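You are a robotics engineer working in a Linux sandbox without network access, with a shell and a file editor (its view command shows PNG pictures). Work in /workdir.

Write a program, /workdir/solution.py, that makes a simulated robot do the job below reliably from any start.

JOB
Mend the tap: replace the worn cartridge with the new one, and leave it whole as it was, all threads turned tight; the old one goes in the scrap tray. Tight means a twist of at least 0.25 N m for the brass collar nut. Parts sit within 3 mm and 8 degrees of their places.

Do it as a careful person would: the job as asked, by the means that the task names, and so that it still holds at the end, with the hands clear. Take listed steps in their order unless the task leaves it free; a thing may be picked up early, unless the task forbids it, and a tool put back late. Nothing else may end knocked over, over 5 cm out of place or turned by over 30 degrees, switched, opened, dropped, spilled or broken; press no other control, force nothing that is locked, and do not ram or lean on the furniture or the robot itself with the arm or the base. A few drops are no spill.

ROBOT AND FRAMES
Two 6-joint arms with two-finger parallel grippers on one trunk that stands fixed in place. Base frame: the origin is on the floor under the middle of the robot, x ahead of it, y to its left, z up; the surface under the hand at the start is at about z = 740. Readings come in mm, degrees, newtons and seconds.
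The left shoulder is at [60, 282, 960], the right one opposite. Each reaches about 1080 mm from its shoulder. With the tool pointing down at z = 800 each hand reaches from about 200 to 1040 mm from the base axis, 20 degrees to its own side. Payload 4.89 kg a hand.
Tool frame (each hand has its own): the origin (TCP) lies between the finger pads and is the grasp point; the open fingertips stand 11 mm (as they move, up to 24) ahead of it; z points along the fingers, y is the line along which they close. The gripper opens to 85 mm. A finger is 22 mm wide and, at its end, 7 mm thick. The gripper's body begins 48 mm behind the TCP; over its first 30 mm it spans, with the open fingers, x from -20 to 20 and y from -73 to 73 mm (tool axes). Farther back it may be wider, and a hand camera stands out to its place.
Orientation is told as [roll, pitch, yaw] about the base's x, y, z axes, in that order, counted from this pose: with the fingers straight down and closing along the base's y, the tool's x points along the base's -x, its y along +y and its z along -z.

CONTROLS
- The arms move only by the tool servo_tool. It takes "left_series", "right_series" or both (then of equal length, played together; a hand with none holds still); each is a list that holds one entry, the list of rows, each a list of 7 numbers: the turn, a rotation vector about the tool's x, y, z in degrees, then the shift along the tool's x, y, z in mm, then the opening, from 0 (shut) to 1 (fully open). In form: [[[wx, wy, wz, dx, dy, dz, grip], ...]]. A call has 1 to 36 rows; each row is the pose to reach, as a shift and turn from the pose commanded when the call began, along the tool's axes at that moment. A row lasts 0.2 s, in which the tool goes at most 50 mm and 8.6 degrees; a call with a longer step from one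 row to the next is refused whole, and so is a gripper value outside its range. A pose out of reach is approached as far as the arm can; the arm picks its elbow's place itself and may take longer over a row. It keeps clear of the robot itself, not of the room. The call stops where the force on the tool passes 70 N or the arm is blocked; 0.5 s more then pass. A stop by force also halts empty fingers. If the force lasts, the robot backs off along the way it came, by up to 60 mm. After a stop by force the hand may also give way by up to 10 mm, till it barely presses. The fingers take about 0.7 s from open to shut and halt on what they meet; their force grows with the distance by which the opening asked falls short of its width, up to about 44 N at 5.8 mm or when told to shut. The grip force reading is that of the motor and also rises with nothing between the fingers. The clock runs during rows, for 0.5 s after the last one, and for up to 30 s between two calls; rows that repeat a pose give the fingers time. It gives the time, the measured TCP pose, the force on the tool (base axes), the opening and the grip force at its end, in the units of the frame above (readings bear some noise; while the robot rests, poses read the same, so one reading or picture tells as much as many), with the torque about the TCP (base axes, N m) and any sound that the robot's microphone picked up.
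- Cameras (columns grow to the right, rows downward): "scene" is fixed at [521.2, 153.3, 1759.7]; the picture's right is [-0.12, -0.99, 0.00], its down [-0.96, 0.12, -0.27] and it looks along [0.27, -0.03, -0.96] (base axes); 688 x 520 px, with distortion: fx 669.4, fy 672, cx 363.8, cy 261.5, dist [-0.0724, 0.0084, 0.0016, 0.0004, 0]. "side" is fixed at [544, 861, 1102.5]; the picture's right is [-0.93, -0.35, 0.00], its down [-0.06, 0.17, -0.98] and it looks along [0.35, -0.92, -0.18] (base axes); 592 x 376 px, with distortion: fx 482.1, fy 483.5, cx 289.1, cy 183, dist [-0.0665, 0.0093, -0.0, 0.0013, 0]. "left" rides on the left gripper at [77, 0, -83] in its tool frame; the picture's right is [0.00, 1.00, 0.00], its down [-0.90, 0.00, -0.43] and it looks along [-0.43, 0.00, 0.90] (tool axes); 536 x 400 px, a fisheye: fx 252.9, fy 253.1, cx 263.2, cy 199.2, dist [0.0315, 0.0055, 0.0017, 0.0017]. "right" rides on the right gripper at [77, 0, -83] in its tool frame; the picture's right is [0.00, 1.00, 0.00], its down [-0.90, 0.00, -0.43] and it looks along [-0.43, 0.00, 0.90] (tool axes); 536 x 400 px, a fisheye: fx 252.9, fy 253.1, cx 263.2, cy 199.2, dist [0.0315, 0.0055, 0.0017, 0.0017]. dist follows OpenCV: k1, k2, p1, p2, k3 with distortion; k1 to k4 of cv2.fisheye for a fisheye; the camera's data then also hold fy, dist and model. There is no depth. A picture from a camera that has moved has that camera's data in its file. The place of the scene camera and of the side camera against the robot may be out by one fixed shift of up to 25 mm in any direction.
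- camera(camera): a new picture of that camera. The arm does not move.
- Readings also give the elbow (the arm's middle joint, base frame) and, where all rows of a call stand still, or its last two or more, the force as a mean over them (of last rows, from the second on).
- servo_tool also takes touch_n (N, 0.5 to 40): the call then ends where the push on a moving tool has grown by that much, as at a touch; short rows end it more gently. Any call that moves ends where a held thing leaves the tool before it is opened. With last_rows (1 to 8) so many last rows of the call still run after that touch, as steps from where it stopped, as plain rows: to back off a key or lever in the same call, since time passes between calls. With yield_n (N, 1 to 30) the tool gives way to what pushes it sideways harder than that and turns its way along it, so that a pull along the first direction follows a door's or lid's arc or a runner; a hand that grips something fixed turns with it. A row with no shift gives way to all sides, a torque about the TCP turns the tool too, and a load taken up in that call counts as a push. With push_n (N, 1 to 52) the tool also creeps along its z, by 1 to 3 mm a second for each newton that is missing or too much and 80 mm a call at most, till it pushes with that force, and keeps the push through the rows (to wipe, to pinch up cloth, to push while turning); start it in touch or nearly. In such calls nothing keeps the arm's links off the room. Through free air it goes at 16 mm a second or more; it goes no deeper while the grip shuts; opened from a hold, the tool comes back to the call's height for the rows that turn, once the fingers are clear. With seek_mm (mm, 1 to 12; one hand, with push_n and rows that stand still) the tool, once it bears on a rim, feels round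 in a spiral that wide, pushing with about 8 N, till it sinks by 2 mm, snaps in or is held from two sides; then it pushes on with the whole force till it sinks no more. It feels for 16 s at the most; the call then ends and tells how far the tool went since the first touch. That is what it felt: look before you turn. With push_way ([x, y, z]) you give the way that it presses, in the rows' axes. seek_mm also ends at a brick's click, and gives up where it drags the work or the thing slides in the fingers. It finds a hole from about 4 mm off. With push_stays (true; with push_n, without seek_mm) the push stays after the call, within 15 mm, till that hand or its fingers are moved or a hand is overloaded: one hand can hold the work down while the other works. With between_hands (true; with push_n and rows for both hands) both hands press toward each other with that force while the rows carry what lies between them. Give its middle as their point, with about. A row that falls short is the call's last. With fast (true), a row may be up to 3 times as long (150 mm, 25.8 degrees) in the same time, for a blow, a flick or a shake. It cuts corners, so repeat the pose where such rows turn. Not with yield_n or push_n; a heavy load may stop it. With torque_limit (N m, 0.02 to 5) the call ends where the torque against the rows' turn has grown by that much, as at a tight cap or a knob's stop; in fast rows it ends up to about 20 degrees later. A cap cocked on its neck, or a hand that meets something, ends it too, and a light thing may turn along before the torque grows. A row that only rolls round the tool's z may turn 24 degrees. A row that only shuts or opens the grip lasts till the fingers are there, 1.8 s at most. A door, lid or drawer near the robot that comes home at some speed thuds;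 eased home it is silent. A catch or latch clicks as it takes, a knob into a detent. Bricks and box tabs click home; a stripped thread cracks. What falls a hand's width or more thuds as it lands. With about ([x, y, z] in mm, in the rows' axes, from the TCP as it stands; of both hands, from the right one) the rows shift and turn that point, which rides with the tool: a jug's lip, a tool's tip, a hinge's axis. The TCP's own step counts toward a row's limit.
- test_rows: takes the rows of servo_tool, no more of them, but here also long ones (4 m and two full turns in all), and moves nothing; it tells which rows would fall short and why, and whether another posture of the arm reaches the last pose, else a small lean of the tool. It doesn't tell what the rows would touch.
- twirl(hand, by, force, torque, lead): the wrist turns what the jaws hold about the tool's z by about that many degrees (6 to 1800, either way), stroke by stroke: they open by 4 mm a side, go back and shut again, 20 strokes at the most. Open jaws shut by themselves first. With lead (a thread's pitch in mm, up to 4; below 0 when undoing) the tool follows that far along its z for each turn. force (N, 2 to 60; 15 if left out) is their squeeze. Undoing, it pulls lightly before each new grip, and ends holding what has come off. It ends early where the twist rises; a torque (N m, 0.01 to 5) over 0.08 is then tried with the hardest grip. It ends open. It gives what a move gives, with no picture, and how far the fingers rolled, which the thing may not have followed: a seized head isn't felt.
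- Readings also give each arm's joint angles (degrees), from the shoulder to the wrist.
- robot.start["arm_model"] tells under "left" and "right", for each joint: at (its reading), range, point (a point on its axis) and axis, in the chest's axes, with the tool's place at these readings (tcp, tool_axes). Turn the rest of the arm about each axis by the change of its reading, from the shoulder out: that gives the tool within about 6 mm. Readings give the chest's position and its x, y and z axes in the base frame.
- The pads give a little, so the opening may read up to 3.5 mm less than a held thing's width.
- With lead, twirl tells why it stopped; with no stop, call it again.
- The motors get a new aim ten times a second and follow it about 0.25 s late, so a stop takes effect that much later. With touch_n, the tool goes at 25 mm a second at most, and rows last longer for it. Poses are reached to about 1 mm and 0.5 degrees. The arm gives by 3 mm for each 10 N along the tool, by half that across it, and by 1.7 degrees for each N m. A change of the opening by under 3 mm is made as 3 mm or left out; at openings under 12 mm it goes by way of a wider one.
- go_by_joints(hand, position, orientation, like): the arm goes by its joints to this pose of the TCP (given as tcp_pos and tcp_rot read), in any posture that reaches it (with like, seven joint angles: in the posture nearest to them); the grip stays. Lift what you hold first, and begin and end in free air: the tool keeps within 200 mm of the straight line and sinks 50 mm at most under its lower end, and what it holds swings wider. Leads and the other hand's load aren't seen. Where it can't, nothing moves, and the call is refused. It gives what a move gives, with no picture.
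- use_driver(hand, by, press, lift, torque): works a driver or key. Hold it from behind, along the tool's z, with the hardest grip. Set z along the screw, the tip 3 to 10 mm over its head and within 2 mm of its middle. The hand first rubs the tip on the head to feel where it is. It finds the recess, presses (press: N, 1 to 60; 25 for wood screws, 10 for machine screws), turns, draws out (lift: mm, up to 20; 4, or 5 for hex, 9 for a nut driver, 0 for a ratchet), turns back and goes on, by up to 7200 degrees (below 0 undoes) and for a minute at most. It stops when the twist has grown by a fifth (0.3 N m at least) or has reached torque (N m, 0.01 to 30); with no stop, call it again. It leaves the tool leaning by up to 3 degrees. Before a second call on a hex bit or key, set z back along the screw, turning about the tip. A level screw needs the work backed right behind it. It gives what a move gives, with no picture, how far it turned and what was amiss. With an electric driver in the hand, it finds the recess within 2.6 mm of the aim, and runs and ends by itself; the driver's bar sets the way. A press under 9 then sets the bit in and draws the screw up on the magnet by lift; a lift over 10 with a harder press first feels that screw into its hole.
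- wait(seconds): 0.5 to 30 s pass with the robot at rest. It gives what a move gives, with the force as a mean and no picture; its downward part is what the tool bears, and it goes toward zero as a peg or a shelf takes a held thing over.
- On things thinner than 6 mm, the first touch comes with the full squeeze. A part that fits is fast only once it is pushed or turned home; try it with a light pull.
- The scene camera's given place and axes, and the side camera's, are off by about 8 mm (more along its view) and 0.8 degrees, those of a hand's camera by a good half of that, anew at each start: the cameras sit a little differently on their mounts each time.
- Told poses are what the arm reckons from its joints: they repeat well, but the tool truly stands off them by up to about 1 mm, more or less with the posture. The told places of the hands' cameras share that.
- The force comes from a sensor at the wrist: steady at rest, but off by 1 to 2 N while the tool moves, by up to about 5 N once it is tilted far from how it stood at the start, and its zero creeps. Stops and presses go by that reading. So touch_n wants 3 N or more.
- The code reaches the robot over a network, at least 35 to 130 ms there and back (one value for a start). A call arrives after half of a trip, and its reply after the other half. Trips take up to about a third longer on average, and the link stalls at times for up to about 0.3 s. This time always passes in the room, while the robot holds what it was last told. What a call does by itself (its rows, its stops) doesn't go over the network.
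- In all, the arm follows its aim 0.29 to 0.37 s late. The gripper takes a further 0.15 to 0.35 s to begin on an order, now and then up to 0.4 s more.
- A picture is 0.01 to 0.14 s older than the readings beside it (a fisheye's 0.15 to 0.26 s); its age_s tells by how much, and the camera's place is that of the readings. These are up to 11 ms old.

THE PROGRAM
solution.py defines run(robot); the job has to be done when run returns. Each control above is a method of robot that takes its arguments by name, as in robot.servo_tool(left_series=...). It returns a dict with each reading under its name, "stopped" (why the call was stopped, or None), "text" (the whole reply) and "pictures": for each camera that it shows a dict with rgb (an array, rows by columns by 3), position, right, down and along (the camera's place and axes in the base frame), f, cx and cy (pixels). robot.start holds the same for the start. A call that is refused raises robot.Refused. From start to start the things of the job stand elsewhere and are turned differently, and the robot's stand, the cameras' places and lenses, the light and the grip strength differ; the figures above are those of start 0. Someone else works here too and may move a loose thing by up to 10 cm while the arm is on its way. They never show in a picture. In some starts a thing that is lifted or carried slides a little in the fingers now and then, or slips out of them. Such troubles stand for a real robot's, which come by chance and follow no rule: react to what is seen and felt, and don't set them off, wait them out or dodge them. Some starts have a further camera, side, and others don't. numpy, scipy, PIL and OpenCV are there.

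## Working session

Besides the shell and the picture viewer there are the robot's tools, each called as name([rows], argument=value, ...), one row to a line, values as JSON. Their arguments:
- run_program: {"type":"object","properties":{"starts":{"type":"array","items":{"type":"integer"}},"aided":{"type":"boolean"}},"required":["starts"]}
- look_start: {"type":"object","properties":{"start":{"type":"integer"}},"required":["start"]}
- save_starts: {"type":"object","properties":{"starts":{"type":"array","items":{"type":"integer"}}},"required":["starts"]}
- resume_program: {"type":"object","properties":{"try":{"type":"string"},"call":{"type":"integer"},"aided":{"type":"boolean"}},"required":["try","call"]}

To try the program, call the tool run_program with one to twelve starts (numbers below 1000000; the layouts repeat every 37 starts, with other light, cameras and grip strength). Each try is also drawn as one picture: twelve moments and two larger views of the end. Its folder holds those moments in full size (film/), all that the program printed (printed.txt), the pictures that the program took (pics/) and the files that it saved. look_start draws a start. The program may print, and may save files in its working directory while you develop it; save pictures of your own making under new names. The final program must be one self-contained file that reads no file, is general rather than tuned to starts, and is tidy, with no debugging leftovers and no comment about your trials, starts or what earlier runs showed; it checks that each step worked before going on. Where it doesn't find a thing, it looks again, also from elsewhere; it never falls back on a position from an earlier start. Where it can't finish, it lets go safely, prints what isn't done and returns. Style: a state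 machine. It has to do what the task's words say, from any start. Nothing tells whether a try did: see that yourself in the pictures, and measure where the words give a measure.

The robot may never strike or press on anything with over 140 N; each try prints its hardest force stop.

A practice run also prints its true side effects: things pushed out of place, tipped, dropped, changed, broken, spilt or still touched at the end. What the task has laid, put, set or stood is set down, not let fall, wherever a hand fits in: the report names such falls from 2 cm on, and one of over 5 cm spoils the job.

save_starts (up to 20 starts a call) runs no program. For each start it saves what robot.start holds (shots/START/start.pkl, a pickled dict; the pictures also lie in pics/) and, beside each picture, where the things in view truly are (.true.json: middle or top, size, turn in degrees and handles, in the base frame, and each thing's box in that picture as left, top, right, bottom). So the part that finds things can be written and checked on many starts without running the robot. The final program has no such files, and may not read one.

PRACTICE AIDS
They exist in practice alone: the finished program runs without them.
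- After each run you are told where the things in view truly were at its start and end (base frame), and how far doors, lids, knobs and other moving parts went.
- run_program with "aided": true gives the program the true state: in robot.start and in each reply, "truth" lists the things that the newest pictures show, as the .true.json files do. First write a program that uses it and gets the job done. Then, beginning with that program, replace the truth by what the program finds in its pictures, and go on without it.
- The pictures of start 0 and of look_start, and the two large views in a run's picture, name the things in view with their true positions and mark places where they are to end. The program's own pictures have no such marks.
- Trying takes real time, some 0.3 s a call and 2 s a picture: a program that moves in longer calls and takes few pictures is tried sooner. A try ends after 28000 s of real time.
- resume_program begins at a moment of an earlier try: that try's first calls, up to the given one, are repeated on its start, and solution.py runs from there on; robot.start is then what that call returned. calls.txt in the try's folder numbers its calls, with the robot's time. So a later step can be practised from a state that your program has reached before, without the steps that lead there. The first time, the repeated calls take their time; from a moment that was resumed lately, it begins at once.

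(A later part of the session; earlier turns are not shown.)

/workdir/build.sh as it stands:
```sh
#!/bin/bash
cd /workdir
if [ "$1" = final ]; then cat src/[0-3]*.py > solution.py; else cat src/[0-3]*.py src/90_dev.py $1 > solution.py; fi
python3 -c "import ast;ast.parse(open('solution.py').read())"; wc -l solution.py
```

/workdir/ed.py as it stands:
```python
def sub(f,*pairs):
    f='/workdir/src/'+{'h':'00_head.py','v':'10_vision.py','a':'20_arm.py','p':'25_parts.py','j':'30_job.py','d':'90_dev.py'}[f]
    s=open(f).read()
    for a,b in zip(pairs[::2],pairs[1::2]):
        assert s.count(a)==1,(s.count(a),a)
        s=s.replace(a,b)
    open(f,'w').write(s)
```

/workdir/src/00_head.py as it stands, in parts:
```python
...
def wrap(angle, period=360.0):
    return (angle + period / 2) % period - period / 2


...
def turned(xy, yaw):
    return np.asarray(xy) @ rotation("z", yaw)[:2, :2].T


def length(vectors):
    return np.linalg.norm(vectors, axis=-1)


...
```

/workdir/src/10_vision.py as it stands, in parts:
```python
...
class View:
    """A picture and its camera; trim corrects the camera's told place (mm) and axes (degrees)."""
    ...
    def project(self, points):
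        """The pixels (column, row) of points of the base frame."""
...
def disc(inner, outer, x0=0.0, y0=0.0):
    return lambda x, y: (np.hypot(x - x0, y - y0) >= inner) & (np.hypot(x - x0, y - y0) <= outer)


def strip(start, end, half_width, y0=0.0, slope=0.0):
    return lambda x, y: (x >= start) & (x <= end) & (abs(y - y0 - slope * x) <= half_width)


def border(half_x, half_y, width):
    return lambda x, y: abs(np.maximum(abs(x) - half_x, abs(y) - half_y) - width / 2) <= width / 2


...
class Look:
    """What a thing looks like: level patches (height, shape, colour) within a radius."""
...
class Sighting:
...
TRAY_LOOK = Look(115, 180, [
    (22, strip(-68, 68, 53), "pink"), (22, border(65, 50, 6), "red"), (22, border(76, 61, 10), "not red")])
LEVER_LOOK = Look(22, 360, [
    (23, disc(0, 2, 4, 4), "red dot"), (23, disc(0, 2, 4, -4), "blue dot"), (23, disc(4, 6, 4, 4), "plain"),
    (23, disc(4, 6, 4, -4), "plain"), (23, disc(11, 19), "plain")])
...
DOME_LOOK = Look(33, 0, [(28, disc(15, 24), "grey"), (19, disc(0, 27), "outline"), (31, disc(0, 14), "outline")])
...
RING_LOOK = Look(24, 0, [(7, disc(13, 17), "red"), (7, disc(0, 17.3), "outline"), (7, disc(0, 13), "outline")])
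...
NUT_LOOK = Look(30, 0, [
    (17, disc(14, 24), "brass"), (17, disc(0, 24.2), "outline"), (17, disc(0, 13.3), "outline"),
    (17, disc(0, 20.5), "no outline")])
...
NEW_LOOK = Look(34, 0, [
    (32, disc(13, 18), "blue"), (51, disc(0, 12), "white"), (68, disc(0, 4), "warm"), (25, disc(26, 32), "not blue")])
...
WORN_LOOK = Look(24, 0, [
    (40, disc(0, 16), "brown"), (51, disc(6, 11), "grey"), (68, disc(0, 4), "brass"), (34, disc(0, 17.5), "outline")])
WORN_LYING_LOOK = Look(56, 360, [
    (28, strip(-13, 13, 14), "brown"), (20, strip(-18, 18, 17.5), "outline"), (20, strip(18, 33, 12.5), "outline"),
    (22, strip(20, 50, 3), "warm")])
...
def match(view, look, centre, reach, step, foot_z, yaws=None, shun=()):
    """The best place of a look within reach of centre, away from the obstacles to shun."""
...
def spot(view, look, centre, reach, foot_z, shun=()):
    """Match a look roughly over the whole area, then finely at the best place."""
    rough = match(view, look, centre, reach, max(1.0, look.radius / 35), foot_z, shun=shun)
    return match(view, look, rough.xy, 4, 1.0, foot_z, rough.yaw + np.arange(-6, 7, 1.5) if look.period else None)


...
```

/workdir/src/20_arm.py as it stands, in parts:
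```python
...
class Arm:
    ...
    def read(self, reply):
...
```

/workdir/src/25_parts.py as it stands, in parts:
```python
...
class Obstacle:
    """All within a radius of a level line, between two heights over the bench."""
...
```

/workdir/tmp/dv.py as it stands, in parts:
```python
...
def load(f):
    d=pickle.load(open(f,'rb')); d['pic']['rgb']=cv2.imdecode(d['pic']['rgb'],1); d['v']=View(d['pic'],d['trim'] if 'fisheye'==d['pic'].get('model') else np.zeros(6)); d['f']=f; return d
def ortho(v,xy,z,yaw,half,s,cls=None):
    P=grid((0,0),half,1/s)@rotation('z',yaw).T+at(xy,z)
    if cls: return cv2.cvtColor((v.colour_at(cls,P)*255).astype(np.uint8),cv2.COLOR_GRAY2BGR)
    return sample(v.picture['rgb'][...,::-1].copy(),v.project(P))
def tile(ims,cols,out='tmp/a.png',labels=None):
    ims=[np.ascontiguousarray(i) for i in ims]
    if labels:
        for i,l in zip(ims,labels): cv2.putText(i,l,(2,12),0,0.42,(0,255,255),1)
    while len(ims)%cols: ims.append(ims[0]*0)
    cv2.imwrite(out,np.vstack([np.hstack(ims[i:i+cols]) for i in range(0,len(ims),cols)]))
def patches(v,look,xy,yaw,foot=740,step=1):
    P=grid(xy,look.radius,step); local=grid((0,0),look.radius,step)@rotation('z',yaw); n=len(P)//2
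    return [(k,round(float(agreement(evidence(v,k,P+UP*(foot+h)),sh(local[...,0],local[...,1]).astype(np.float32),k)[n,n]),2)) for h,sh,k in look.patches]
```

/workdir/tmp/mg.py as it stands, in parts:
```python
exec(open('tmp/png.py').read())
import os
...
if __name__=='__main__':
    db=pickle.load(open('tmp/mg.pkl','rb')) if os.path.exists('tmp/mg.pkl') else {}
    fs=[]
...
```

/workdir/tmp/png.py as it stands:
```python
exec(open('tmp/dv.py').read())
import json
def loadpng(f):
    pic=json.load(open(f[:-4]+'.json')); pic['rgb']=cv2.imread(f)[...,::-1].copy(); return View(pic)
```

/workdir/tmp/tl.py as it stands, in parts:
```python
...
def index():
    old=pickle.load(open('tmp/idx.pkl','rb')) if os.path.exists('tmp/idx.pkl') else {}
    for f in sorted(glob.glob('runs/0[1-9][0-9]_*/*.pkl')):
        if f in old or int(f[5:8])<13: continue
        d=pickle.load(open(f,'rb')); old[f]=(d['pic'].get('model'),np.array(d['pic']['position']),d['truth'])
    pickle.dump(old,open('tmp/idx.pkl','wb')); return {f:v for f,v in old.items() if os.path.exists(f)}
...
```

```bash
cd /workdir && cat > tmp/mg2.py <<'E'
exec(open('tmp/png.py').read())
db=pickle.load(open('tmp/mg.pkl','rb'))
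LK=dict(lever=LEVER_LOOK,dome=DOME_LOOK,ring=RING_LOOK,nut=NUT_LOOK,worn=WORN_LOOK,new=NEW_LOOK)
by={}
for f,o in db.items():
    d=f.split('/pics')[0]
    if int(d[5:8]) not in (32,33,34,39,40,41,42,43) or 'slipped' in open(d+'/printed.txt').read() or 'Cannot' in open(d+'/printed.txt').read(): continue
    n=max(o,key=lambda k:o[k][0]); by.setdefault(n,[]).append((o[n][0],f))
ims=[];labs=[]
for n,l in by.items():
    print(n,len(l),np.histogram([a for a,_ in l],[0,.2,.3,.4,.5,.6,.7,.8,.9,1,2])[0])
    for s,f in sorted(l)[:7]:
        v=loadpng(f); _,xy,yaw=db[f][n]
        print('   ',f[5:],round(s,2),[a for _,a in patches(v,LK[n],xy,yaw)])
        ims.append(ortho(v,xy,770,0,45,2)); labs.append(f'{n} {s:.2f} '+f[14:17])
tile(ims,7,labels=labs)
E
python3 tmp/mg2.py
```

```text
dome 111 [33  3  3  2  0  1  4 21 42  2]
    033_start114/pics/158_left.png 0.0 [0.0, 0.02, 0.03]
    033_start123/pics/157_left.png 0.0 [0.0, 0.01, 0.02]
    034_start126/pics/159_left.png 0.0 [0.0, 0.07, 0.02]
    041_start221/pics/157_left.png 0.01 [0.0, 0.02, 0.01]
    042_start346/pics/279_left.png 0.01 [0.01, 0.0, 0.01]
    033_start122/pics/279_left.png 0.01 [0.0, 0.05, 0.03]
    041_start278/pics/306_left.png 0.01 [0.0, 0.01, 0.11]
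worn 91 [ 0  1  0  0  6 23 52  9  0  0]
    033_start118/pics/367_left.png 0.28 [0.52, 0.86, 0.18, 0.26]
    040_start223/pics/158_left.png 0.52 [0.74, 0.61, 0.97, 0.31]
    039_start206/pics/171_left.png 0.52 [0.51, 0.77, 0.62, 0.59]
    041_start332/pics/188_right.png 0.52 [0.96, 0.22, 1.0, 0.67]
    034_start126/pics/173_right.png 0.58 [0.98, 0.24, 1.0, 0.82]
    032_start110/pics/174_right.png 0.6 [0.93, 0.32, 1.0, 0.71]
    039_start203/pics/172_right.png 0.6 [0.91, 0.33, 1.0, 0.72]
new 85 [ 0  0  1  1  0  7 63 13  0  0]
    034_start135/pics/163_left.png 0.31 [0.11, 0.34, 0.83, 0.97]
    039_start209/pics/160_left.png 0.43 [0.16, 0.52, 0.96, 1.0]
    033_start118/pics/190_right.png 0.65 [0.62, 0.45, 1.0, 1.0]
    041_start285/pics/183_right.png 0.66 [0.57, 0.51, 1.0, 1.0]
    032_start111/pics/157_left.png 0.67 [0.54, 0.55, 1.0, 1.0]
    033_start118/pics/205_right.png 0.69 [0.63, 0.53, 1.0, 1.0]
    040_start215/pics/174_left.png 0.7 [0.51, 0.66, 1.0, 1.0]
nut 68 [ 2  0  0  0  0  0  2  8 20 36]
    032_start104/pics/215_left.png 0.03 [0.03, 0.04, 0.02, 0.96]
    042_start349/pics/212_left.png 0.05 [0.03, 0.08, 0.06, 0.91]
    033_start117/pics/202_left.png 0.77 [0.46, 1.04, 1.27, 0.74]
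    041_start281/pics/204_left.png 0.8 [0.92, 1.06, 1.26, 0.42]
    039_start209/pics/203_left.png 0.8 [0.55, 1.15, 1.26, 0.65]
    041_start221/pics/243_left.png 0.81 [0.4, 1.17, 1.29, 0.89]
    040_start215/pics/202_left.png 0.86 [0.91, 1.08, 1.25, 0.52]
ring 75 [ 3  0  0  2  2  0  0  2  3 63]
    034_start125/pics/160_right.png 0.11 [0.09, 0.1, 0.14]
    042_start349/pics/157_left.png 0.11 [0.07, 0.1, 0.18]
    042_start339/pics/160_left.png 0.16 [0.17, 0.16, 0.16]
    032_start102/pics/159_left.png 0.4 [0.46, 0.38, 0.38]
    043_start387/pics/157_left.png 0.47 [0.87, 0.38, 0.32]
    034_start124/pics/172_left.png 0.56 [0.48, 0.48, 0.78]
    043_start399/pics/172_right.png 0.58 [0.59, 0.56, 0.6]
lever 101 [ 4  6  7 11  1  4  0 14 54  0]
    033_start120/pics/157_left.png 0.0 [0.0, 0.0, 1.0, 1.0, 1.0]
    033_start121/pics/159_left.png 0.0 [0.0, 0.0, 1.0, 1.0, 1.0]
    041_start332/pics/168_left.png 0.0 [0.0, 0.0, 1.0, 1.0, 1.0]
    033_start123/pics/282_left.png 0.1 [0.05, 0.02, 0.95, 0.97, 0.99]
    041_start221/pics/320_left.png 0.22 [0.25, 0.05, 0.91, 0.98, 0.99]
    039_start203/pics/206_right.png 0.23 [0.6, 0.34, 0.17, 0.6, 0.57]
    040_start213/pics/159_left.png 0.25 [0.75, 0.11, 0.31, 0.76, 0.77]
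```

View /workdir/tmp/a.png

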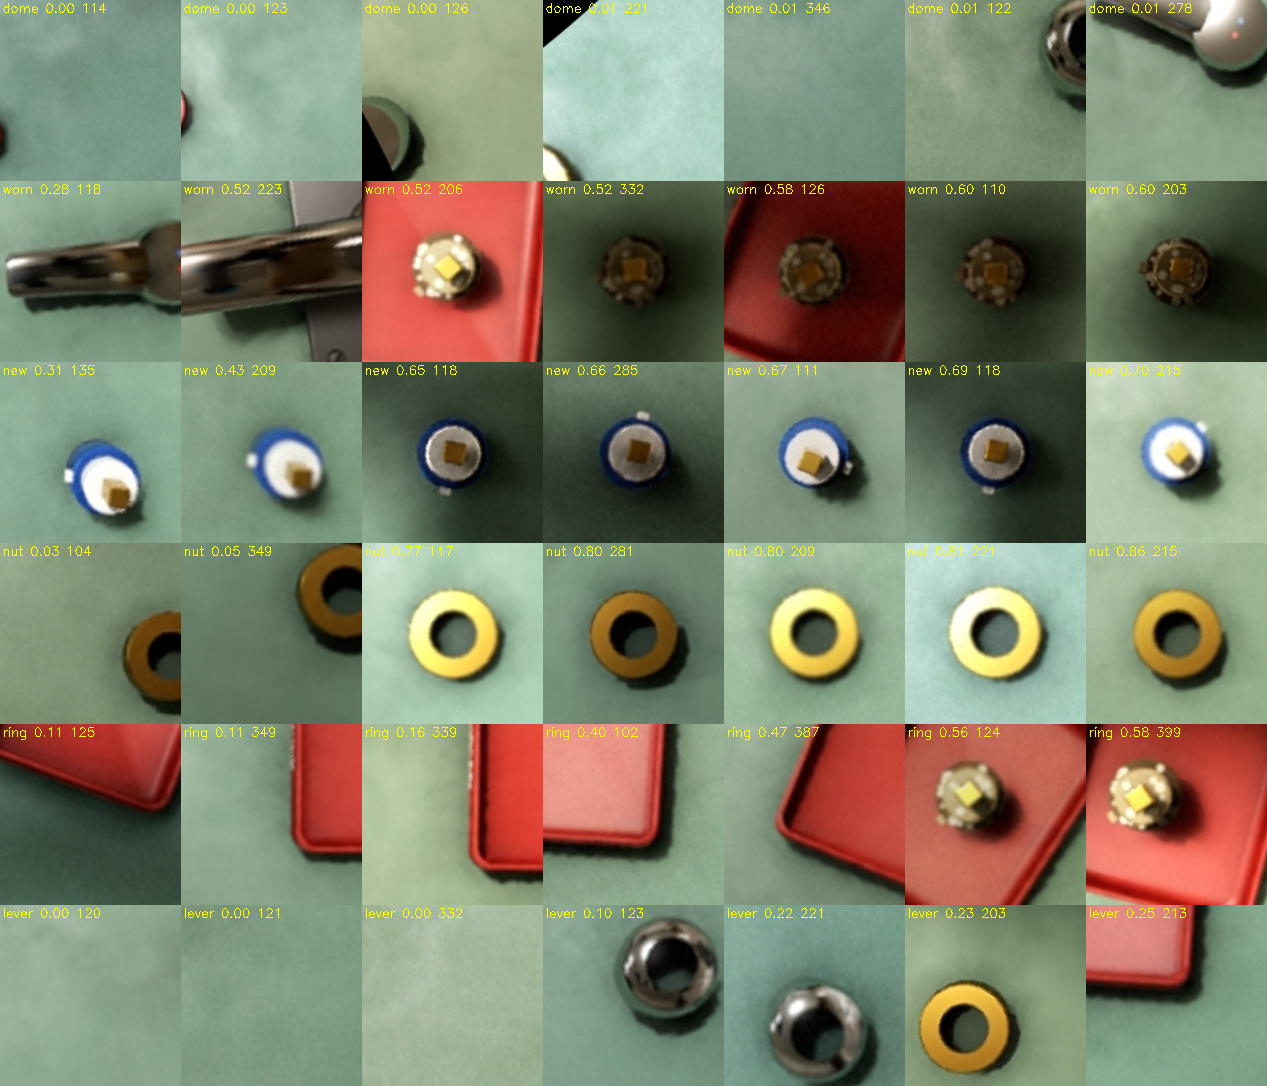

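```bash
cd /workdir && cat tmp/tl.py | head -40; cat > tmp/wn.py <<'E'
exec(open('tmp/png.py').read())
from multiprocessing import Pool
import random
cv2.setNumThreads(1)
db=pickle.load(open('tmp/mg.pkl','rb'))
V=dict(old=WORN_LOOK,
 a=Look(24,0,[(40,disc(0,16),"brown"),(51,disc(0,11),"warm"),(68,disc(0,4),"brass"),(34,disc(0,17.5),"outline")]),
 b=Look(24,0,[(40,disc(0,16),"brown"),(51,disc(0,11),"warm"),(68,disc(0,4),"brown"),(34,disc(0,17.5),"outline")]),
 c=Look(34,0,[(40,disc(0,16),"warm"),(51,disc(0,11),"brown"),(68,disc(0,4),"brass"),(34,disc(0,17.5),"outline"),(25,disc(26,32),"not warm")]),
 d=Look(24,0,[(40,disc(0,16),"warm"),(51,disc(0,11),"brown"),(68,disc(0,4),"brass"),(34,disc(0,17.5),"outline")]),
 e=Look(24,0,[(40,disc(0,16),"warm"),(51,disc(0,11),"warm"),(68,disc(0,4),"brass"),(34,disc(0,17.5),"outline")]),
)
def truth(k,name):
    t=json.load(open(glob.glob(f'shots/{k}/pics/*scene.true.json')[0])); t=t if isinstance(t,list) else t.get('things',t)
    r=[(x.get('middle') or x.get('top')) for x in t if name in x['name']]
    return np.array(r[0][:2]) if r else None
def pos(f):
    v=loadpng(f); xy=db[f]['worn'][1]
    return f,[spot(v,lk,xy,8,740).score for lk in V.values()]
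def neg(f):
    v=loadpng(f); k=int(f.split('start')[1].split('/')[0])%37; tap=truth(k,'dome'); lv=truth(k,'lever')
    if tap is None or lv is None: return f,[Sighting(np.zeros(2))]*len(V)
    sh=[Obstacle(tap,tap+0.6*(tap-v.position[:2]),29,0)]
    return f,[spot(v,lk,v.position[:2],140,740,sh) for lk in V.values()]
if __name__=='__main__':
    P=[f for f,o in db.items() if o['worn'][0]>0.38 and length(o['worn'][1]-truth(int(f.split('start')[1].split('/')[0])%37,'tray'))<30 or o['worn'][0]>0.55 and max(o,key=lambda k:o[k][0])=='worn']
    N=[f for f,o in db.items() if int(f[5:8])>=32 and f not in P]; random.seed(1); random.shuffle(N)
    with Pool(2) as Q: p=Q.map(pos,P); n=Q.map(neg,N[:450])
    pickle.dump((list(V),p,n),open('tmp/wn.pkl','wb'))
    S=np.array([s for _,s in p])
    for i,k in enumerate(V): print(k,len(S),np.percentile(S[:,i],[0,1,5,25,50,90]))
E
time python3 tmp/wn.py
cat > tmp/wn2.py <<'E'
exec(open('tmp/png.py').read())
V,p,n=pickle.load(open('tmp/wn.pkl','rb'))
def truth(k,name):
    t=json.load(open(glob.glob(f'shots/{k}/pics/*scene.true.json')[0])); t=t if isinstance(t,list) else t.get('things',t)
    r=[(x.get('middle') or x.get('top')) for x in t if name in x['name']]
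    return np.array(r[0][:2]) if r else None
ims=[];labs=[]
for i,k in enumerate(V):
    l=sorted([(s[i].score,f,s[i].xy) for f,s in n if length(s[i].xy-truth(int(f.split('start')[1].split('/')[0])%37,'tray'))>50],key=lambda a:-a[0])
    print(k,np.percentile([a[0] for a in l],[50,75,90,95,99,100]))
    for s,f,xy in l[:40:4]:
        ims.append(ortho(loadpng(f),xy,780,0,45,1.5)); labs.append(f'{k} {s:.2f} '+f[14:17])
tile(ims,10,labels=labs)
E
python3 tmp/wn2.py
```

```text
exec(open('tmp/dv.py').read())
import os,collections
LK={'lever':{'up':LEVER_LOOK,'flip':LEVER_FLIPPED_LOOK,'side':LEVER_SIDE_LOOKS[-1],'side2':LEVER_SIDE_LOOKS[1]},
'dome':{'up':DOME_LOOK,'flip':DOME_FLIPPED_LOOK,'side':DOME_EDGE_LOOK},'ring':{'up':RING_LOOK,'side':RING_EDGE_LOOK},
'nut':{'up':NUT_LOOK,'flip':NUT_FLIPPED_LOOK,'side':NUT_EDGE_LOOK},'new':{'up':NEW_LOOK,'side':NEW_LYING_LOOK},'worn':{'up':WORN_LOOK,'side':WORN_LYING_LOOK}}
def index():
    old=pickle.load(open('tmp/idx.pkl','rb')) if os.path.exists('tmp/idx.pkl') else {}
    for f in sorted(glob.glob('runs/0[1-9][0-9]_*/*.pkl')):
        if f in old or int(f[5:8])<13: continue
        d=pickle.load(open(f,'rb')); old[f]=(d['pic'].get('model'),np.array(d['pic']['position']),d['truth'])
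    pickle.dump(old,open('tmp/idx.pkl','wb')); return {f:v for f,v in old.items() if os.path.exists(f)}
def cases(name,maxoff=60):
    seen={}
    for f,(model,pos,truth) in index().items():
        if model!='fisheye' or not 990<pos[2]<1030: continue
        for t in truth or []:
            if name in t['name'] and 720<t['foot_top_z'][0]<750:
                off=length(pos[:2]-t['centre'][:2]); key=(f.split('/')[1],tuple(np.round(np.array(t['centre'][:2])/8)),t['tilt']//20)
                if off<maxoff and (key not in seen or off<seen[key][2]): seen[key]=(f,t,off)
    return sorted(seen.values(),key=lambda c:(c[1]['tilt']>45,c[1]['tilt']>135,c[0]))
if __name__=='__main__':
  for name in sys.argv[1:]:
    R=collections.defaultdict(list); FA=collections.defaultdict(list)
    for f,t,off in cases(name):
        d=load(f); c=np.array(t['centre'][:2]); tl='up' if t['tilt']<45 else 'side' if t['tilt']<135 else 'flip'
        for k,lk in LK[name].items():
            s=spot(d['v'],lk,c,40,740); R[tl,k].append((round(s.score,2),f.split('/')[1].replace('_start',':')))
            s=spot(d['v'],lk,c,150,740,shun=[Obstacle(c,c,70,0),Obstacle(d["tap"][0],d["tap"][0],29,0)]); FA[k].append((round(s.score,2),f.split('/')[1].replace('_start',':'),tuple(map(int,(s.xy-d['tap'][0])@rotation('z',d['tap'][1])[:2,:2]))))
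    for (tl,k),v in R.items():
        v.sort(); print(name,'true',tl,'as',k,len(v),'min',v[0],'med',v[len(v)//2][0],'max',v[-1])
    for k,v in FA.items(): v.sort(); print(name,'  false',k,v[::-1][:3])multiprocessing.pool.RemoteTraceback: 
"""
Traceback (most recent call last):
  File "/workdir/tmp/wn.py", line 21, in neg
    v=loadpng(f); k=int(f.split('start')[1].split('/')[0])%37; tap=truth(k,'dome'); lv=truth(k,'lever')
                                                                   ~~~~~^^^^^^^^^^
  File "/workdir/tmp/wn.py", line 16, in truth
    return np.array(r[0][:2]) if r else None
                    ~~~~^^^^
TypeError: 'NoneType' object is not subscriptable
"""

The above exception was the direct cause of the following exception:

Traceback (most recent call last):
  File "/workdir/tmp/wn.py", line 28, in <module>
    with Pool(2) as Q: p=Q.map(pos,P); n=Q.map(neg,N[:450])
                                         ~~~~~^^^^^^^^^^^^^
TypeError: 'NoneType' object is not subscriptable

real	0m11.338s
user	0m20.193s
sys	0m1.447s
Traceback (most recent call last):
  File "/workdir/tmp/wn2.py", line 2, in <module>
    V,p,n=pickle.load(open('tmp/wn.pkl','rb'))
                      ~~~~^^^^^^^^^^^^^^^^^^^
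FileNotFoundError: [Errno 2] No such file or directory: 'tmp/wn.pkl'
```

View /workdir/tmp/a.png

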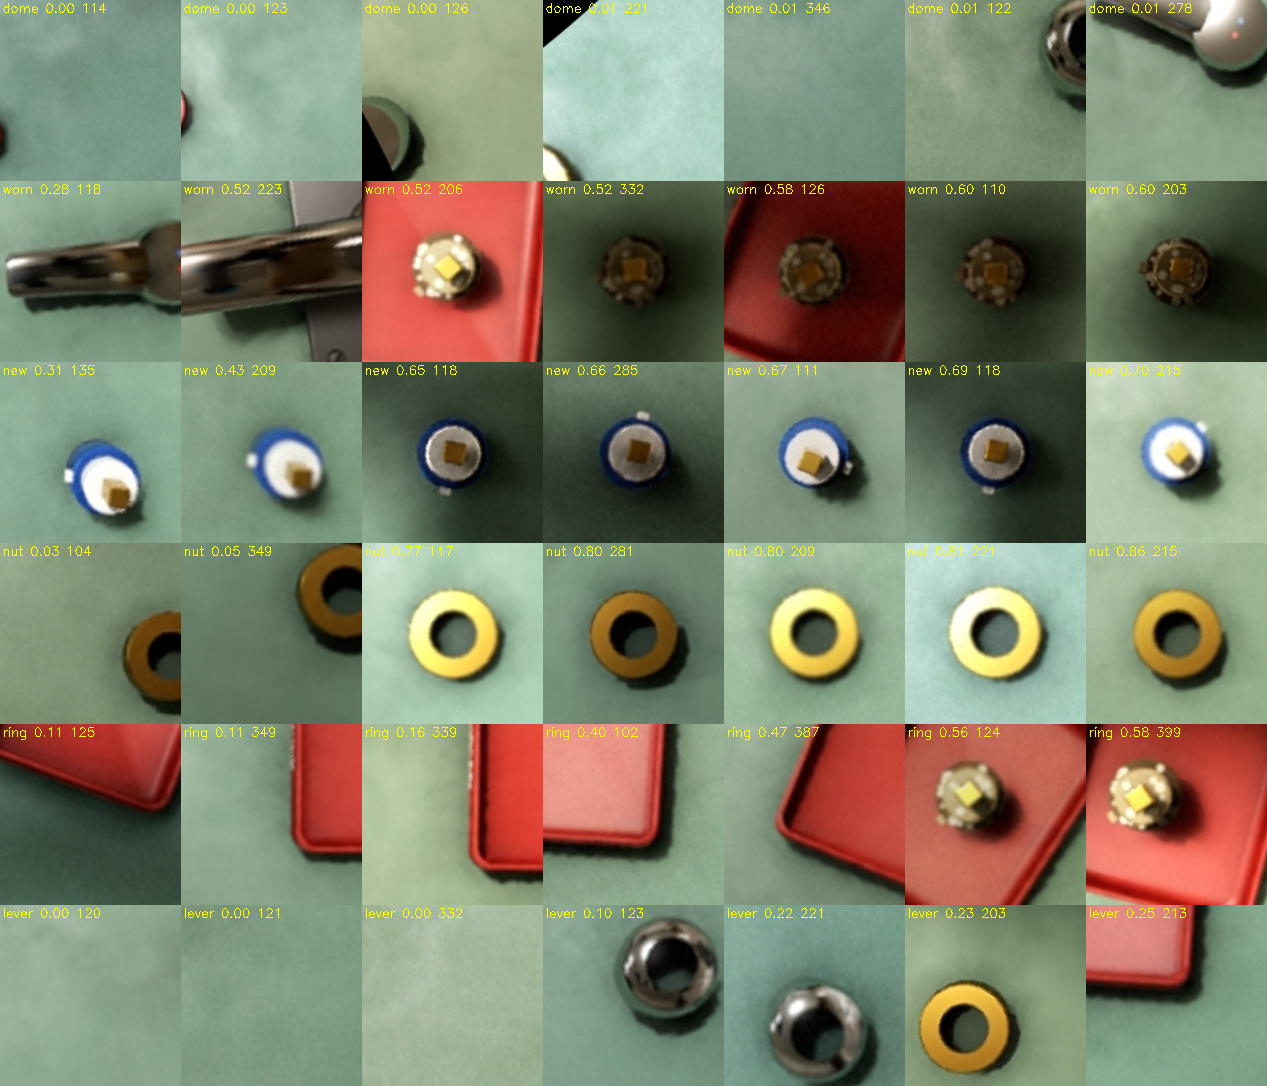

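```bash
cd /workdir && sed -i "s/x.get('middle') or x.get('top')/x.get('centre') or x.get('middle') or x.get('top')/" tmp/wn.py tmp/wn2.py && time python3 tmp/wn.py && python3 tmp/wn2.py
```

```text
old 220 [0.41 0.45 0.55 0.65 0.73 0.8 ]
a 220 [0.57 0.59 0.62 0.73 0.79 0.91]
b 220 [0.61 0.63 0.69 0.77 0.8  0.91]
c 220 [0.37 0.38 0.54 0.7  0.78 0.92]
d 220 [0.6  0.61 0.65 0.74 0.8  0.92]
e 220 [0.62 0.66 0.7  0.85 0.89 0.95]
old [0.31 0.49 0.56 0.65 0.68 0.74]
a [0.42 0.64 0.75 0.79 0.83 0.87]
b [0.55 0.67 0.78 0.81 0.85 0.87]
c [0.4  0.57 0.64 0.68 0.78 0.87]
d [0.47 0.65 0.75 0.78 0.83 0.87]
e [0.54 0.74 0.83 0.86 0.89 0.94]
real	2m28.981s
user	4m6.095s
sys	0m43.080s
```

View /workdir/tmp/a.png

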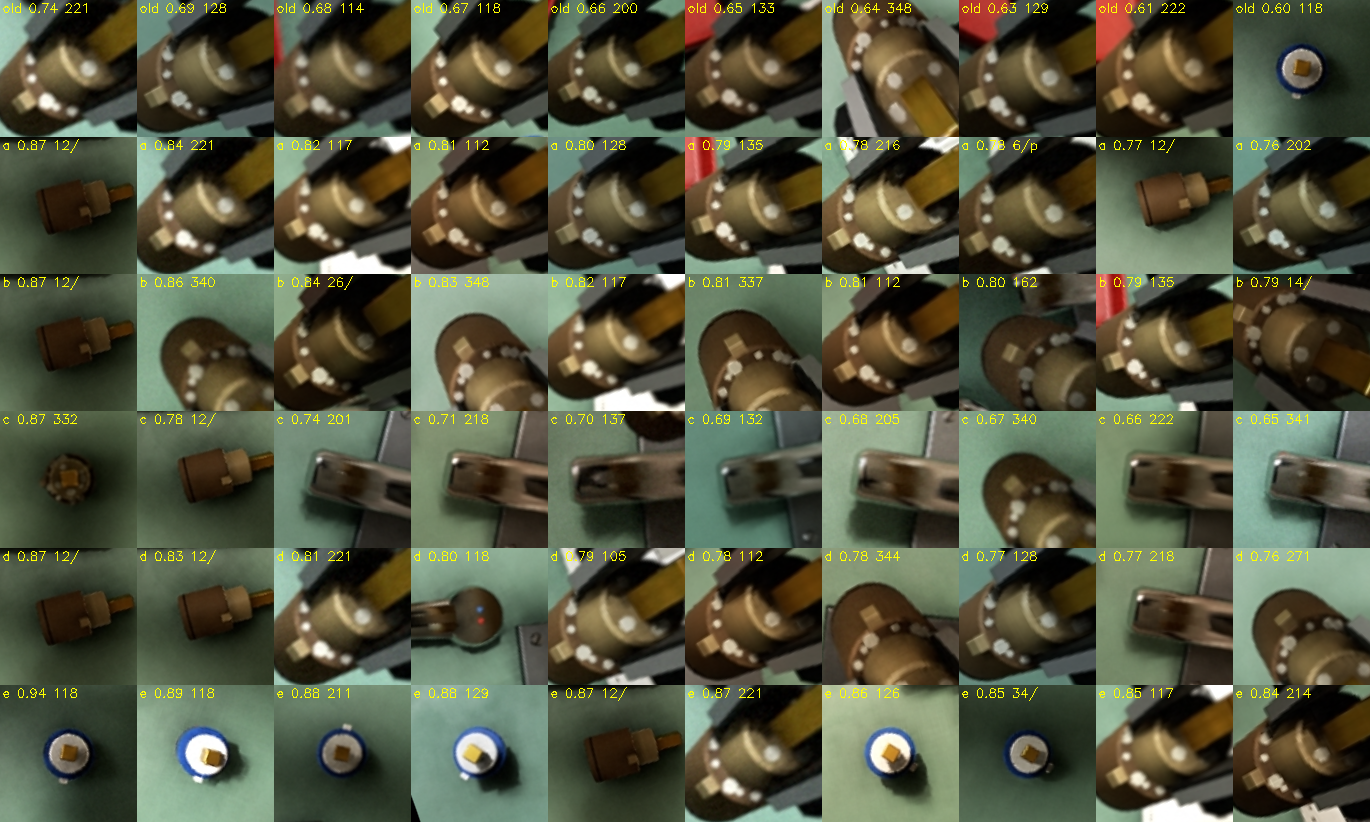

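```bash
cd /workdir && cat > tmp/wn3.py <<'E'
__name__='x'
exec(open('tmp/tl.py').read())
import json
def loadpng(f):
    pic=json.load(open(f[:-4]+'.json')); pic['rgb']=cv2.imread(f)[...,::-1].copy(); return View(pic)
def more(v):
    for k in (5,6,7,8): v.classes[f't{k}']=v.classes['warm']*(1-k/10*v.classes['brass'])
    return v
mk=lambda c,s='brass',x=[],g=1:Look(24,0,[(40,disc(0,16),"brown"),(51,disc(6,11),c),(68,disc(0,4),s),(34,disc(0,17.5),"outline")]+x,g)
V=dict(old=WORN_LOOK,t6=mk('t6'),t7=mk('t7'),t7b=mk('t7','brown'),st=mk('warm','brass',[(68,disc(0,5.5),'outline')]),stb=mk('warm','brown',[(68,disc(0,5.5),'outline')]),stb2=mk('warm','brown',[(69,disc(0,5),'outline')]),lying=WORN_LYING_LOOK)
_,p,n=pickle.load(open('tmp/wn.pkl','rb')); db=pickle.load(open('tmp/mg.pkl','rb'))
U=np.array([[spot(v,lk,db[f]['worn'][1],8 if k!='lying' else 30,740).score for k,lk in V.items()] for f,_ in p for v in [more(loadpng(f))]])
Ly=[]
for f,(model,pos,truth) in index().items():
    if model!='fisheye' or not 990<pos[2]<1030: continue
    for t in truth or []:
        if 'worn' in t['name'] and 720<t['foot_top_z'][0]<750 and t['tilt']>45 and length(pos[:2]-t['centre'][:2])<70:
            v=more(load(f)['v']); Ly.append([spot(v,lk,np.array(t['centre'][:2]),40,740).score for lk in V.values()])
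Ly=np.array(Ly)
for i,k in enumerate(V): print(k,'upright',np.percentile(U[:,i],[0,1,2,5,50,90]),'lead',np.sort(U[:,i]-U[:,-1])[:12:2],'| lying',len(Ly),np.percentile(Ly[:,i],[0,50,100]),'lead',np.sort(Ly[:,-1]-Ly[:,i])[:3])
for j in np.argsort(U[:,3]-U[:,-1])[:12]: print(p[j][0],U[j])
E
time python3 tmp/wn3.py
```

```text
old upright [0.41 0.45 0.52 0.55 0.73 0.8 ] lead [-0.42 -0.35 -0.26 -0.02  0.07  0.1 ] | lying 14 [0.27 0.51 0.55] lead [0.22 0.24 0.29]
t6 upright [0.53 0.55 0.57 0.6  0.76 0.82] lead [-0.31 -0.25 -0.19  0.    0.1   0.13] | lying 14 [0.5  0.62 0.65] lead [0.16 0.19 0.19]
t7 upright [0.53 0.54 0.56 0.59 0.75 0.81] lead [-0.33 -0.28 -0.21 -0.    0.09  0.12] | lying 14 [0.5  0.59 0.63] lead [0.18 0.21 0.22]
t7b upright [0.61 0.62 0.63 0.64 0.76 0.81] lead [-0.2  -0.11 -0.05  0.07  0.15  0.17] | lying 14 [0.59 0.73 0.79] lead [-0.06 -0.04  0.02]
st upright [0.35 0.38 0.4  0.45 0.68 0.77] lead [-0.58 -0.44 -0.39 -0.2  -0.04  0.02] | lying 14 [0.32 0.44 0.5 ] lead [0.27 0.35 0.35]
stb upright [0.41 0.46 0.52 0.56 0.68 0.78] lead [-0.42 -0.31 -0.29 -0.13  0.05  0.13] | lying 14 [0.46 0.5  0.58] lead [0.22 0.24 0.24]
stb2 upright [0.43 0.45 0.51 0.55 0.69 0.79] lead [-0.43 -0.36 -0.3  -0.14  0.03  0.1 ] | lying 14 [0.43 0.51 0.59] lead [0.21 0.23 0.26]
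lying upright [0.15 0.16 0.16 0.25 0.32 0.4 ] lead [0. 0. 0. 0. 0. 0.] | lying 14 [0.71 0.84 0.92] lead [0. 0. 0.]
runs/041_start269/pics/243_right.png [0.52 0.63 0.61 0.74 0.36 0.52 0.51 0.94]
runs/036_start12/pics/260_right.png [0.53 0.63 0.6  0.74 0.49 0.57 0.52 0.88]
runs/041_start269/pics/239_right.png [0.52 0.62 0.6  0.76 0.43 0.56 0.51 0.87]
runs/036_start12/pics/192_left.png [0.55 0.62 0.61 0.76 0.42 0.5  0.52 0.82]
runs/040_start217/pics/201_left.png [0.5  0.55 0.54 0.78 0.38 0.54 0.5  0.83]
runs/036_start2/pics/462_left.png [0.55 0.58 0.57 0.65 0.35 0.41 0.43 0.6 ]
runs/036_start2/pics/388_left.png [0.55 0.58 0.57 0.64 0.38 0.44 0.43 0.57]
runs/036_start2/pics/312_left.png [0.57 0.6  0.59 0.66 0.39 0.45 0.44 0.58]
runs/036_start2/pics/744_left.png [0.63 0.66 0.65 0.66 0.64 0.64 0.66 0.51]
runs/040_start220/pics/200_left.png [0.56 0.6  0.59 0.65 0.45 0.55 0.52 0.5 ]
runs/039_start200/pics/060_left.png [0.76 0.85 0.82 0.82 0.81 0.81 0.84 0.65]
runs/036_start2/pics/792_left.png [0.63 0.66 0.65 0.66 0.62 0.62 0.66 0.48]
real	2m23.013s
user	2m17.504s
sys	0m0.929s
```

```bash
cd /workdir && python3 - <<'E'
from ed import sub
sub('v','''    classes["brown"] =''','''    classes["tan"] = classes["warm"] * (1 - 0.65 * classes["brass"])
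    classes["brown"] =''','''(51, disc(6, 11), "grey")''','''(51, disc(6, 11), "tan")''')
E
cat > tmp/x.py <<'E'
exec(open('tmp/png.py').read())
from multiprocessing import Pool
cv2.setNumThreads(1)
def truth(k,name):
    t=json.load(open(glob.glob(f'shots/{k}/pics/*scene.true.json')[0])); t=t if isinstance(t,list) else t.get('things',t)
    r=[x for x in t if name in x['name']]
    return (np.array((r[0].get('centre') or r[0].get('middle') or r[0].get('top'))[:2]),r[0].get('yaw')) if r else None
lay=lambda f:int(f.split('start')[1].split('/')[0])%37
def tr(f):
    xy=truth(lay(f),'tray')[0]; v=loadpng(f)
    if length(v.position[:2]-xy)>40: return None
    s=match(v,TRAY_LOOK,xy,110,3,740); return round(s.score,2),f,round(length(s.xy-xy)),patches(v,TRAY_LOOK,s.xy,s.yaw,step=3)
def ga(d):
    t=truth(lay(d),'dome')
    fs=[f for f in sorted(glob.glob(d+'/pics/0[0-3]*t.png')) if '000_' not in f][:7]
    if t is None or len(fs)<7: return None
    return sorted([round(match(loadpng(f),LEVER_LOOK,t[0],15,0.5,861,[t[1]+90]).score,2) for f in fs])[::-1],d
if __name__=='__main__':
    _,p,n=pickle.load(open('tmp/wn.pkl','rb'))
    ds={d.split('start')[1]:d for d in sorted(glob.glob('runs/0*')) if int(d[5:8]) in (14,15,16,18,20,25,32,33,34,39,40,41,42,43)}
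    with Pool(2) as Q: T=sorted(filter(None,Q.map(tr,[f for f,_ in p]))); G=sorted(filter(None,Q.map(ga,ds.values())),key=lambda g:g[0][3])
    print(len(T),np.percentile([t[0] for t in T],[0,1,5,25,50])); [print(t) for t in T[:8]]; print(sorted(t[2] for t in T)[-10:])
    print(len(G)); [print(g) for g in G[:8]]
E
time python3 tmp/x.py
```

```text
144 [0.69 0.69 0.72 0.76 0.81]
(0.69, 'runs/034_start129/pics/315_right.png', 21, [('pink', 0.69), ('red', 0.62), ('not red', 0.78)])
(0.69, 'runs/036_start129/pics/279_right.png', 21, [('pink', 0.69), ('red', 0.62), ('not red', 0.79)])
(0.7, 'runs/039_start208/pics/219_left.png', 21, [('pink', 0.69), ('red', 0.63), ('not red', 0.78)])
(0.7, 'runs/041_start277/pics/212_right.png', 9, [('pink', 0.85), ('red', 0.47), ('not red', 0.86)])
(0.71, 'runs/025_start15/pics/171_right.png', 4, [('pink', 0.86), ('red', 0.46), ('not red', 0.92)])
(0.71, 'runs/036_start12/pics/260_right.png', 3, [('pink', 0.87), ('red', 0.47), ('not red', 0.88)])
(0.71, 'runs/039_start203/pics/218_right.png', 7, [('pink', 0.88), ('red', 0.51), ('not red', 0.8)])
(0.72, 'runs/025_start10/pics/258_right.png', 7, [('pink', 0.89), ('red', 0.45), ('not red', 0.93)])
[11, 11, 12, 12, 15, 21, 21, 21, 41, 43]
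125
([0.97, 0.97, 0.96, 0.82, 0.8, 0.79, 0.79], 'runs/016_start36')
([0.96, 0.93, 0.91, 0.87, 0.84, 0.8, 0.77], 'runs/043_start399')
([0.93, 0.93, 0.91, 0.88, 0.88, 0.87, 0.67], 'runs/043_start397')
([0.92, 0.92, 0.9, 0.88, 0.86, 0.79, 0.79], 'runs/043_start400')
([0.96, 0.95, 0.93, 0.89, 0.89, 0.87, 0.76], 'runs/020_start19')
([0.98, 0.94, 0.93, 0.89, 0.88, 0.18, 0.0], 'runs/034_start130')
([0.95, 0.94, 0.92, 0.89, 0.82, 0.75, 0.69], 'runs/041_start281')
([0.96, 0.95, 0.93, 0.9, 0.89, 0.88, 0.64], 'runs/025_start2')
real	0m37.959s
user	0m57.967s
sys	0m7.705s
```

```bash
cd /workdir && cat > tmp/y.py <<'E'
__name__='x'
exec(open('tmp/x.py').read())
_,p,n=pickle.load(open('tmp/wn.pkl','rb'))
T=sorted(filter(None,map(tr,[f for f,_ in p])),key=lambda t:-t[2])[:6]
ims=[]
for s,f,e,_ in T:
    v=loadpng(f); xy=truth(lay(f),'tray')[0]; s=match(v,TRAY_LOOK,xy,110,3,740); im=v.picture['rgb'][...,::-1].copy()
    c=s.xy+turned([(70,55),(-70,55),(-70,-55),(70,-55)],s.yaw)
    cv2.polylines(im,[v.project(np.c_[c,[762]*4]).astype(np.int32)],True,(255,255,0)); ims.append(cv2.resize(im,(402,300))); print(f,e,s)
tile(ims,3,labels=[t[1][5:] for t in T])
E
python3 tmp/y.py
```

```text
runs/020_start42/pics/593_left.png 43 Sighting(xy=array([815.,  -6.]), yaw=np.float64(112.5), score=0.8211384415626526)
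runs/020_start42/pics/395_left.png 41 Sighting(xy=array([812.,  -6.]), yaw=np.float64(112.5), score=0.8128607273101807)
runs/034_start129/pics/315_right.png 21 Sighting(xy=array([937., -49.]), yaw=np.float64(30.0), score=0.6928287744522095)
runs/036_start129/pics/279_right.png 21 Sighting(xy=array([937., -49.]), yaw=np.float64(30.0), score=0.6945414543151855)
runs/039_start208/pics/219_left.png 21 Sighting(xy=array([952.,  79.]), yaw=np.float64(165.0), score=0.6966321468353271)
runs/032_start111/pics/171_right.png 15 Sighting(xy=array([ 857., -114.]), yaw=np.float64(90.0), score=0.7300388813018799)
```

View /workdir/tmp/a.png

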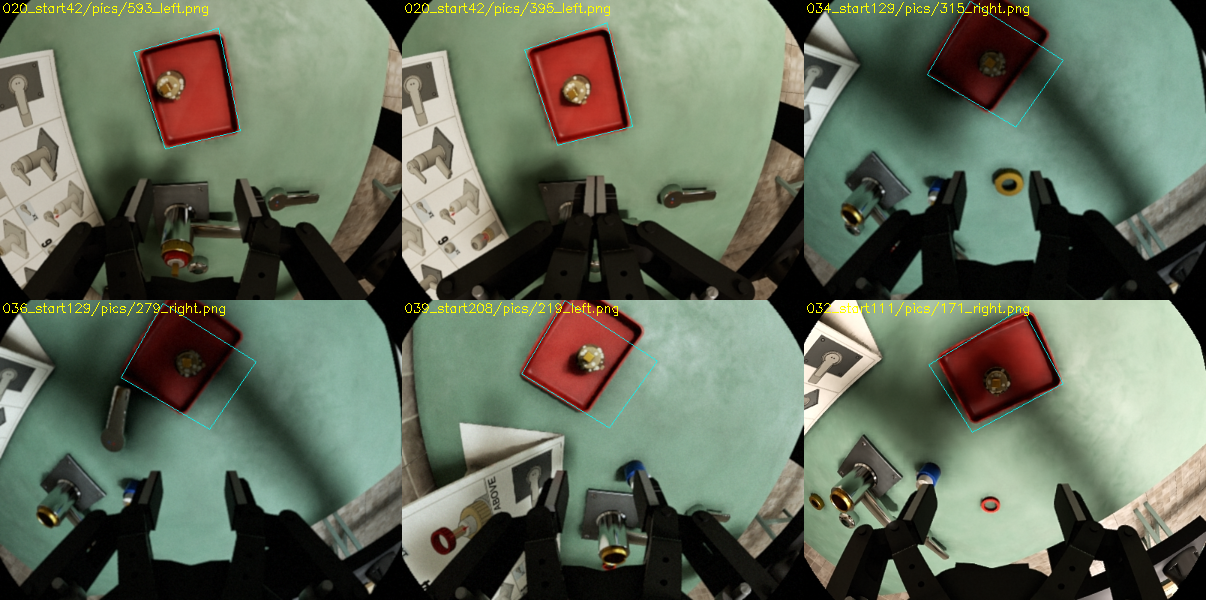

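```bash
cd /workdir && cat > tmp/y.py <<'E'
__name__='x'
exec(open('tmp/x.py').read())
for k in (0,18,23):
    t=json.load(open(glob.glob(f'shots/{k}/pics/*scene.true.json')[0])); t=t if isinstance(t,list) else t.get('things',t)
    print([x for x in t if 'tray' in x['name']])
_,p,n=pickle.load(open('tmp/wn.pkl','rb'))
A=[f for f,_ in p if int(f[5:8])>=32 and length(np.array(json.load(open(f[:-4]+'.json'))['position'][:2])-truth(lay(f),'tray')[0])<40][::2]
B=[]
for f in sorted(glob.glob('runs/04[123]_*/pics/*t.json')):
    if int(f.split('/')[-1][:3])<100: continue
    q=json.load(open(f)); off=truth(lay(f),'tray')[0]-np.array(q['position'][:2])
    if 85<length(off)<200 and abs(off@np.array(q['right'][:2]))/length(off)>0.975: B.append(f[:-5]+'.png')
C=[sorted(glob.glob(d+'/pics/*scene.png'))[1] for d in sorted(glob.glob('runs/04[0123]_*'))]
V=dict(old=TRAY_LOOK,
 a=Look(115,180,[(22,strip(-68,68,53),"pink"),(22,border(62,47,6),"pink"),(22,border(73,58,8),"not pink")]),
 b=Look(115,180,[(22,strip(-68,68,53),"pink"),(22,border(62,47,6),"red"),(22,border(73,58,8),"not red")]),
 c=Look(115,180,[(22,strip(-66,66,51),"pink"),(22,border(56,41,12),"red"),(22,border(71,56,10),"not red")]),
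 d=Look(115,180,[(22,strip(-68,68,53),"pink"),(22,border(60,45,10),"red"),(22,border(71,56,10),"not red")]))
for name,S,step in (('nadir',A,3),('side',B,3),('scene',C,6)):
    R={k:[] for k in V}
    for f in S:
        v=loadpng(f); xy,yaw=truth(lay(f),'tray')
        for k,lk in V.items():
            s=match(v,lk,xy,60 if step==3 else 650,step,740); R[k].append((s.score,length(s.xy-xy),abs(wrap(s.yaw-yaw,180))))
    for k,r in R.items():
        r=np.array(r); print(name,k,len(r),'score',np.percentile(r[:,0],[0,5,50]),'err',np.percentile(r[:,1],[50,90,100]),'yaw',np.percentile(r[:,2],[0,10,50,90,100]))
E
python3 tmp/y.py
```

```text
[{'name': 'scrap tray inside', 'top': [860.0, -129.0, 744.0], 'size': [128.0, 98.0], 'yaw': -95.0}]
[{'name': 'scrap tray inside', 'top': [958.0, -52.0, 744.0], 'size': [128.0, 98.0], 'yaw': -63.0}]
[{'name': 'scrap tray inside', 'top': [967.0, 64.0, 744.0], 'size': [128.0, 98.0], 'yaw': -106.0}]
nadir old 58 score [0.69 0.71 0.83] err [ 4.24  9.49 21.21] yaw [ 0.   0.5  2.   4.  89. ]
nadir a 58 score [0.86 0.89 0.95] err [3.   6.71 9.49] yaw [0.  0.5 2.  3.  4.5]
nadir b 58 score [0.82 0.84 0.94] err [3.   6.71 9.49] yaw [0.  0.5 2.  3.  4.5]
nadir c 58 score [0.86 0.87 0.93] err [3.   6.71 9.49] yaw [0.  0.5 2.  3.  4.5]
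nadir d 58 score [0.79 0.81 0.91] err [ 3.    6.71 12.  ] yaw [0.  0.5 2.  3.  4.5]
side old 45 score [0.41 0.7  0.88] err [ 4.24 11.53 78.75] yaw [ 0.   0.5  1.5  3.  40. ]
side a 45 score [0.44 0.86 0.98] err [ 4.24  9.29 75.  ] yaw [ 0.   0.5  1.5  3.  40. ]
side b 45 score [0.44 0.83 0.98] err [ 4.24  9.29 75.  ] yaw [ 0.   0.5  1.5  3.  40. ]
side c 45 score [0.45 0.84 0.97] err [ 4.24  9.29 73.24] yaw [ 0.   0.5  1.5  3.  40. ]
side d 45 score [0.43 0.78 0.94] err [ 4.24  9.29 75.  ] yaw [ 0.   0.5  1.5  3.  40. ]
scene old 48 score [0.84 0.85 0.93] err [16.97 21.63 34.99] yaw [0.   0.5  1.75 4.   5.  ]
scene a 48 score [0.94 0.94 0.98] err [16.97 21.63 34.99] yaw [0.   0.5  1.75 3.3  5.  ]
scene b 48 score [0.93 0.95 0.98] err [16.97 21.63 34.99] yaw [0.   0.5  1.75 4.5  5.  ]
scene c 48 score [0.91 0.93 0.96] err [16.97 21.63 37.95] yaw [0.   0.5  1.75 3.   4.5 ]
scene d 48 score [0.9  0.92 0.94] err [16.97 21.63 34.99] yaw [0.   0.5  1.75 3.   4.5 ]
```

```bash
cd /workdir && python3 - <<'E'
from ed import sub
sub('v','''(22, border(65, 50, 6), "red"), (22, border(76, 61, 10), "not red")''','''(22, border(62, 47, 6), "red"), (22, border(73, 58, 8), "not red")''')
E
./build.sh final; python3 tmp/lint.py; cp solution.py tmp/final_v4.py
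```

```text
1402 solution.py
long []
blank3 [] trail []
unused ['_', '__init__', '__post_init__']
warm 13; white 2; grey 9; tan 2; brown 3; bench 10; red dot 2; blue dot 2; plain 4; red 6; pink 3; blue 5; brass 7; not red 1; not pink 4; not blue 1; not warm 7; 
```

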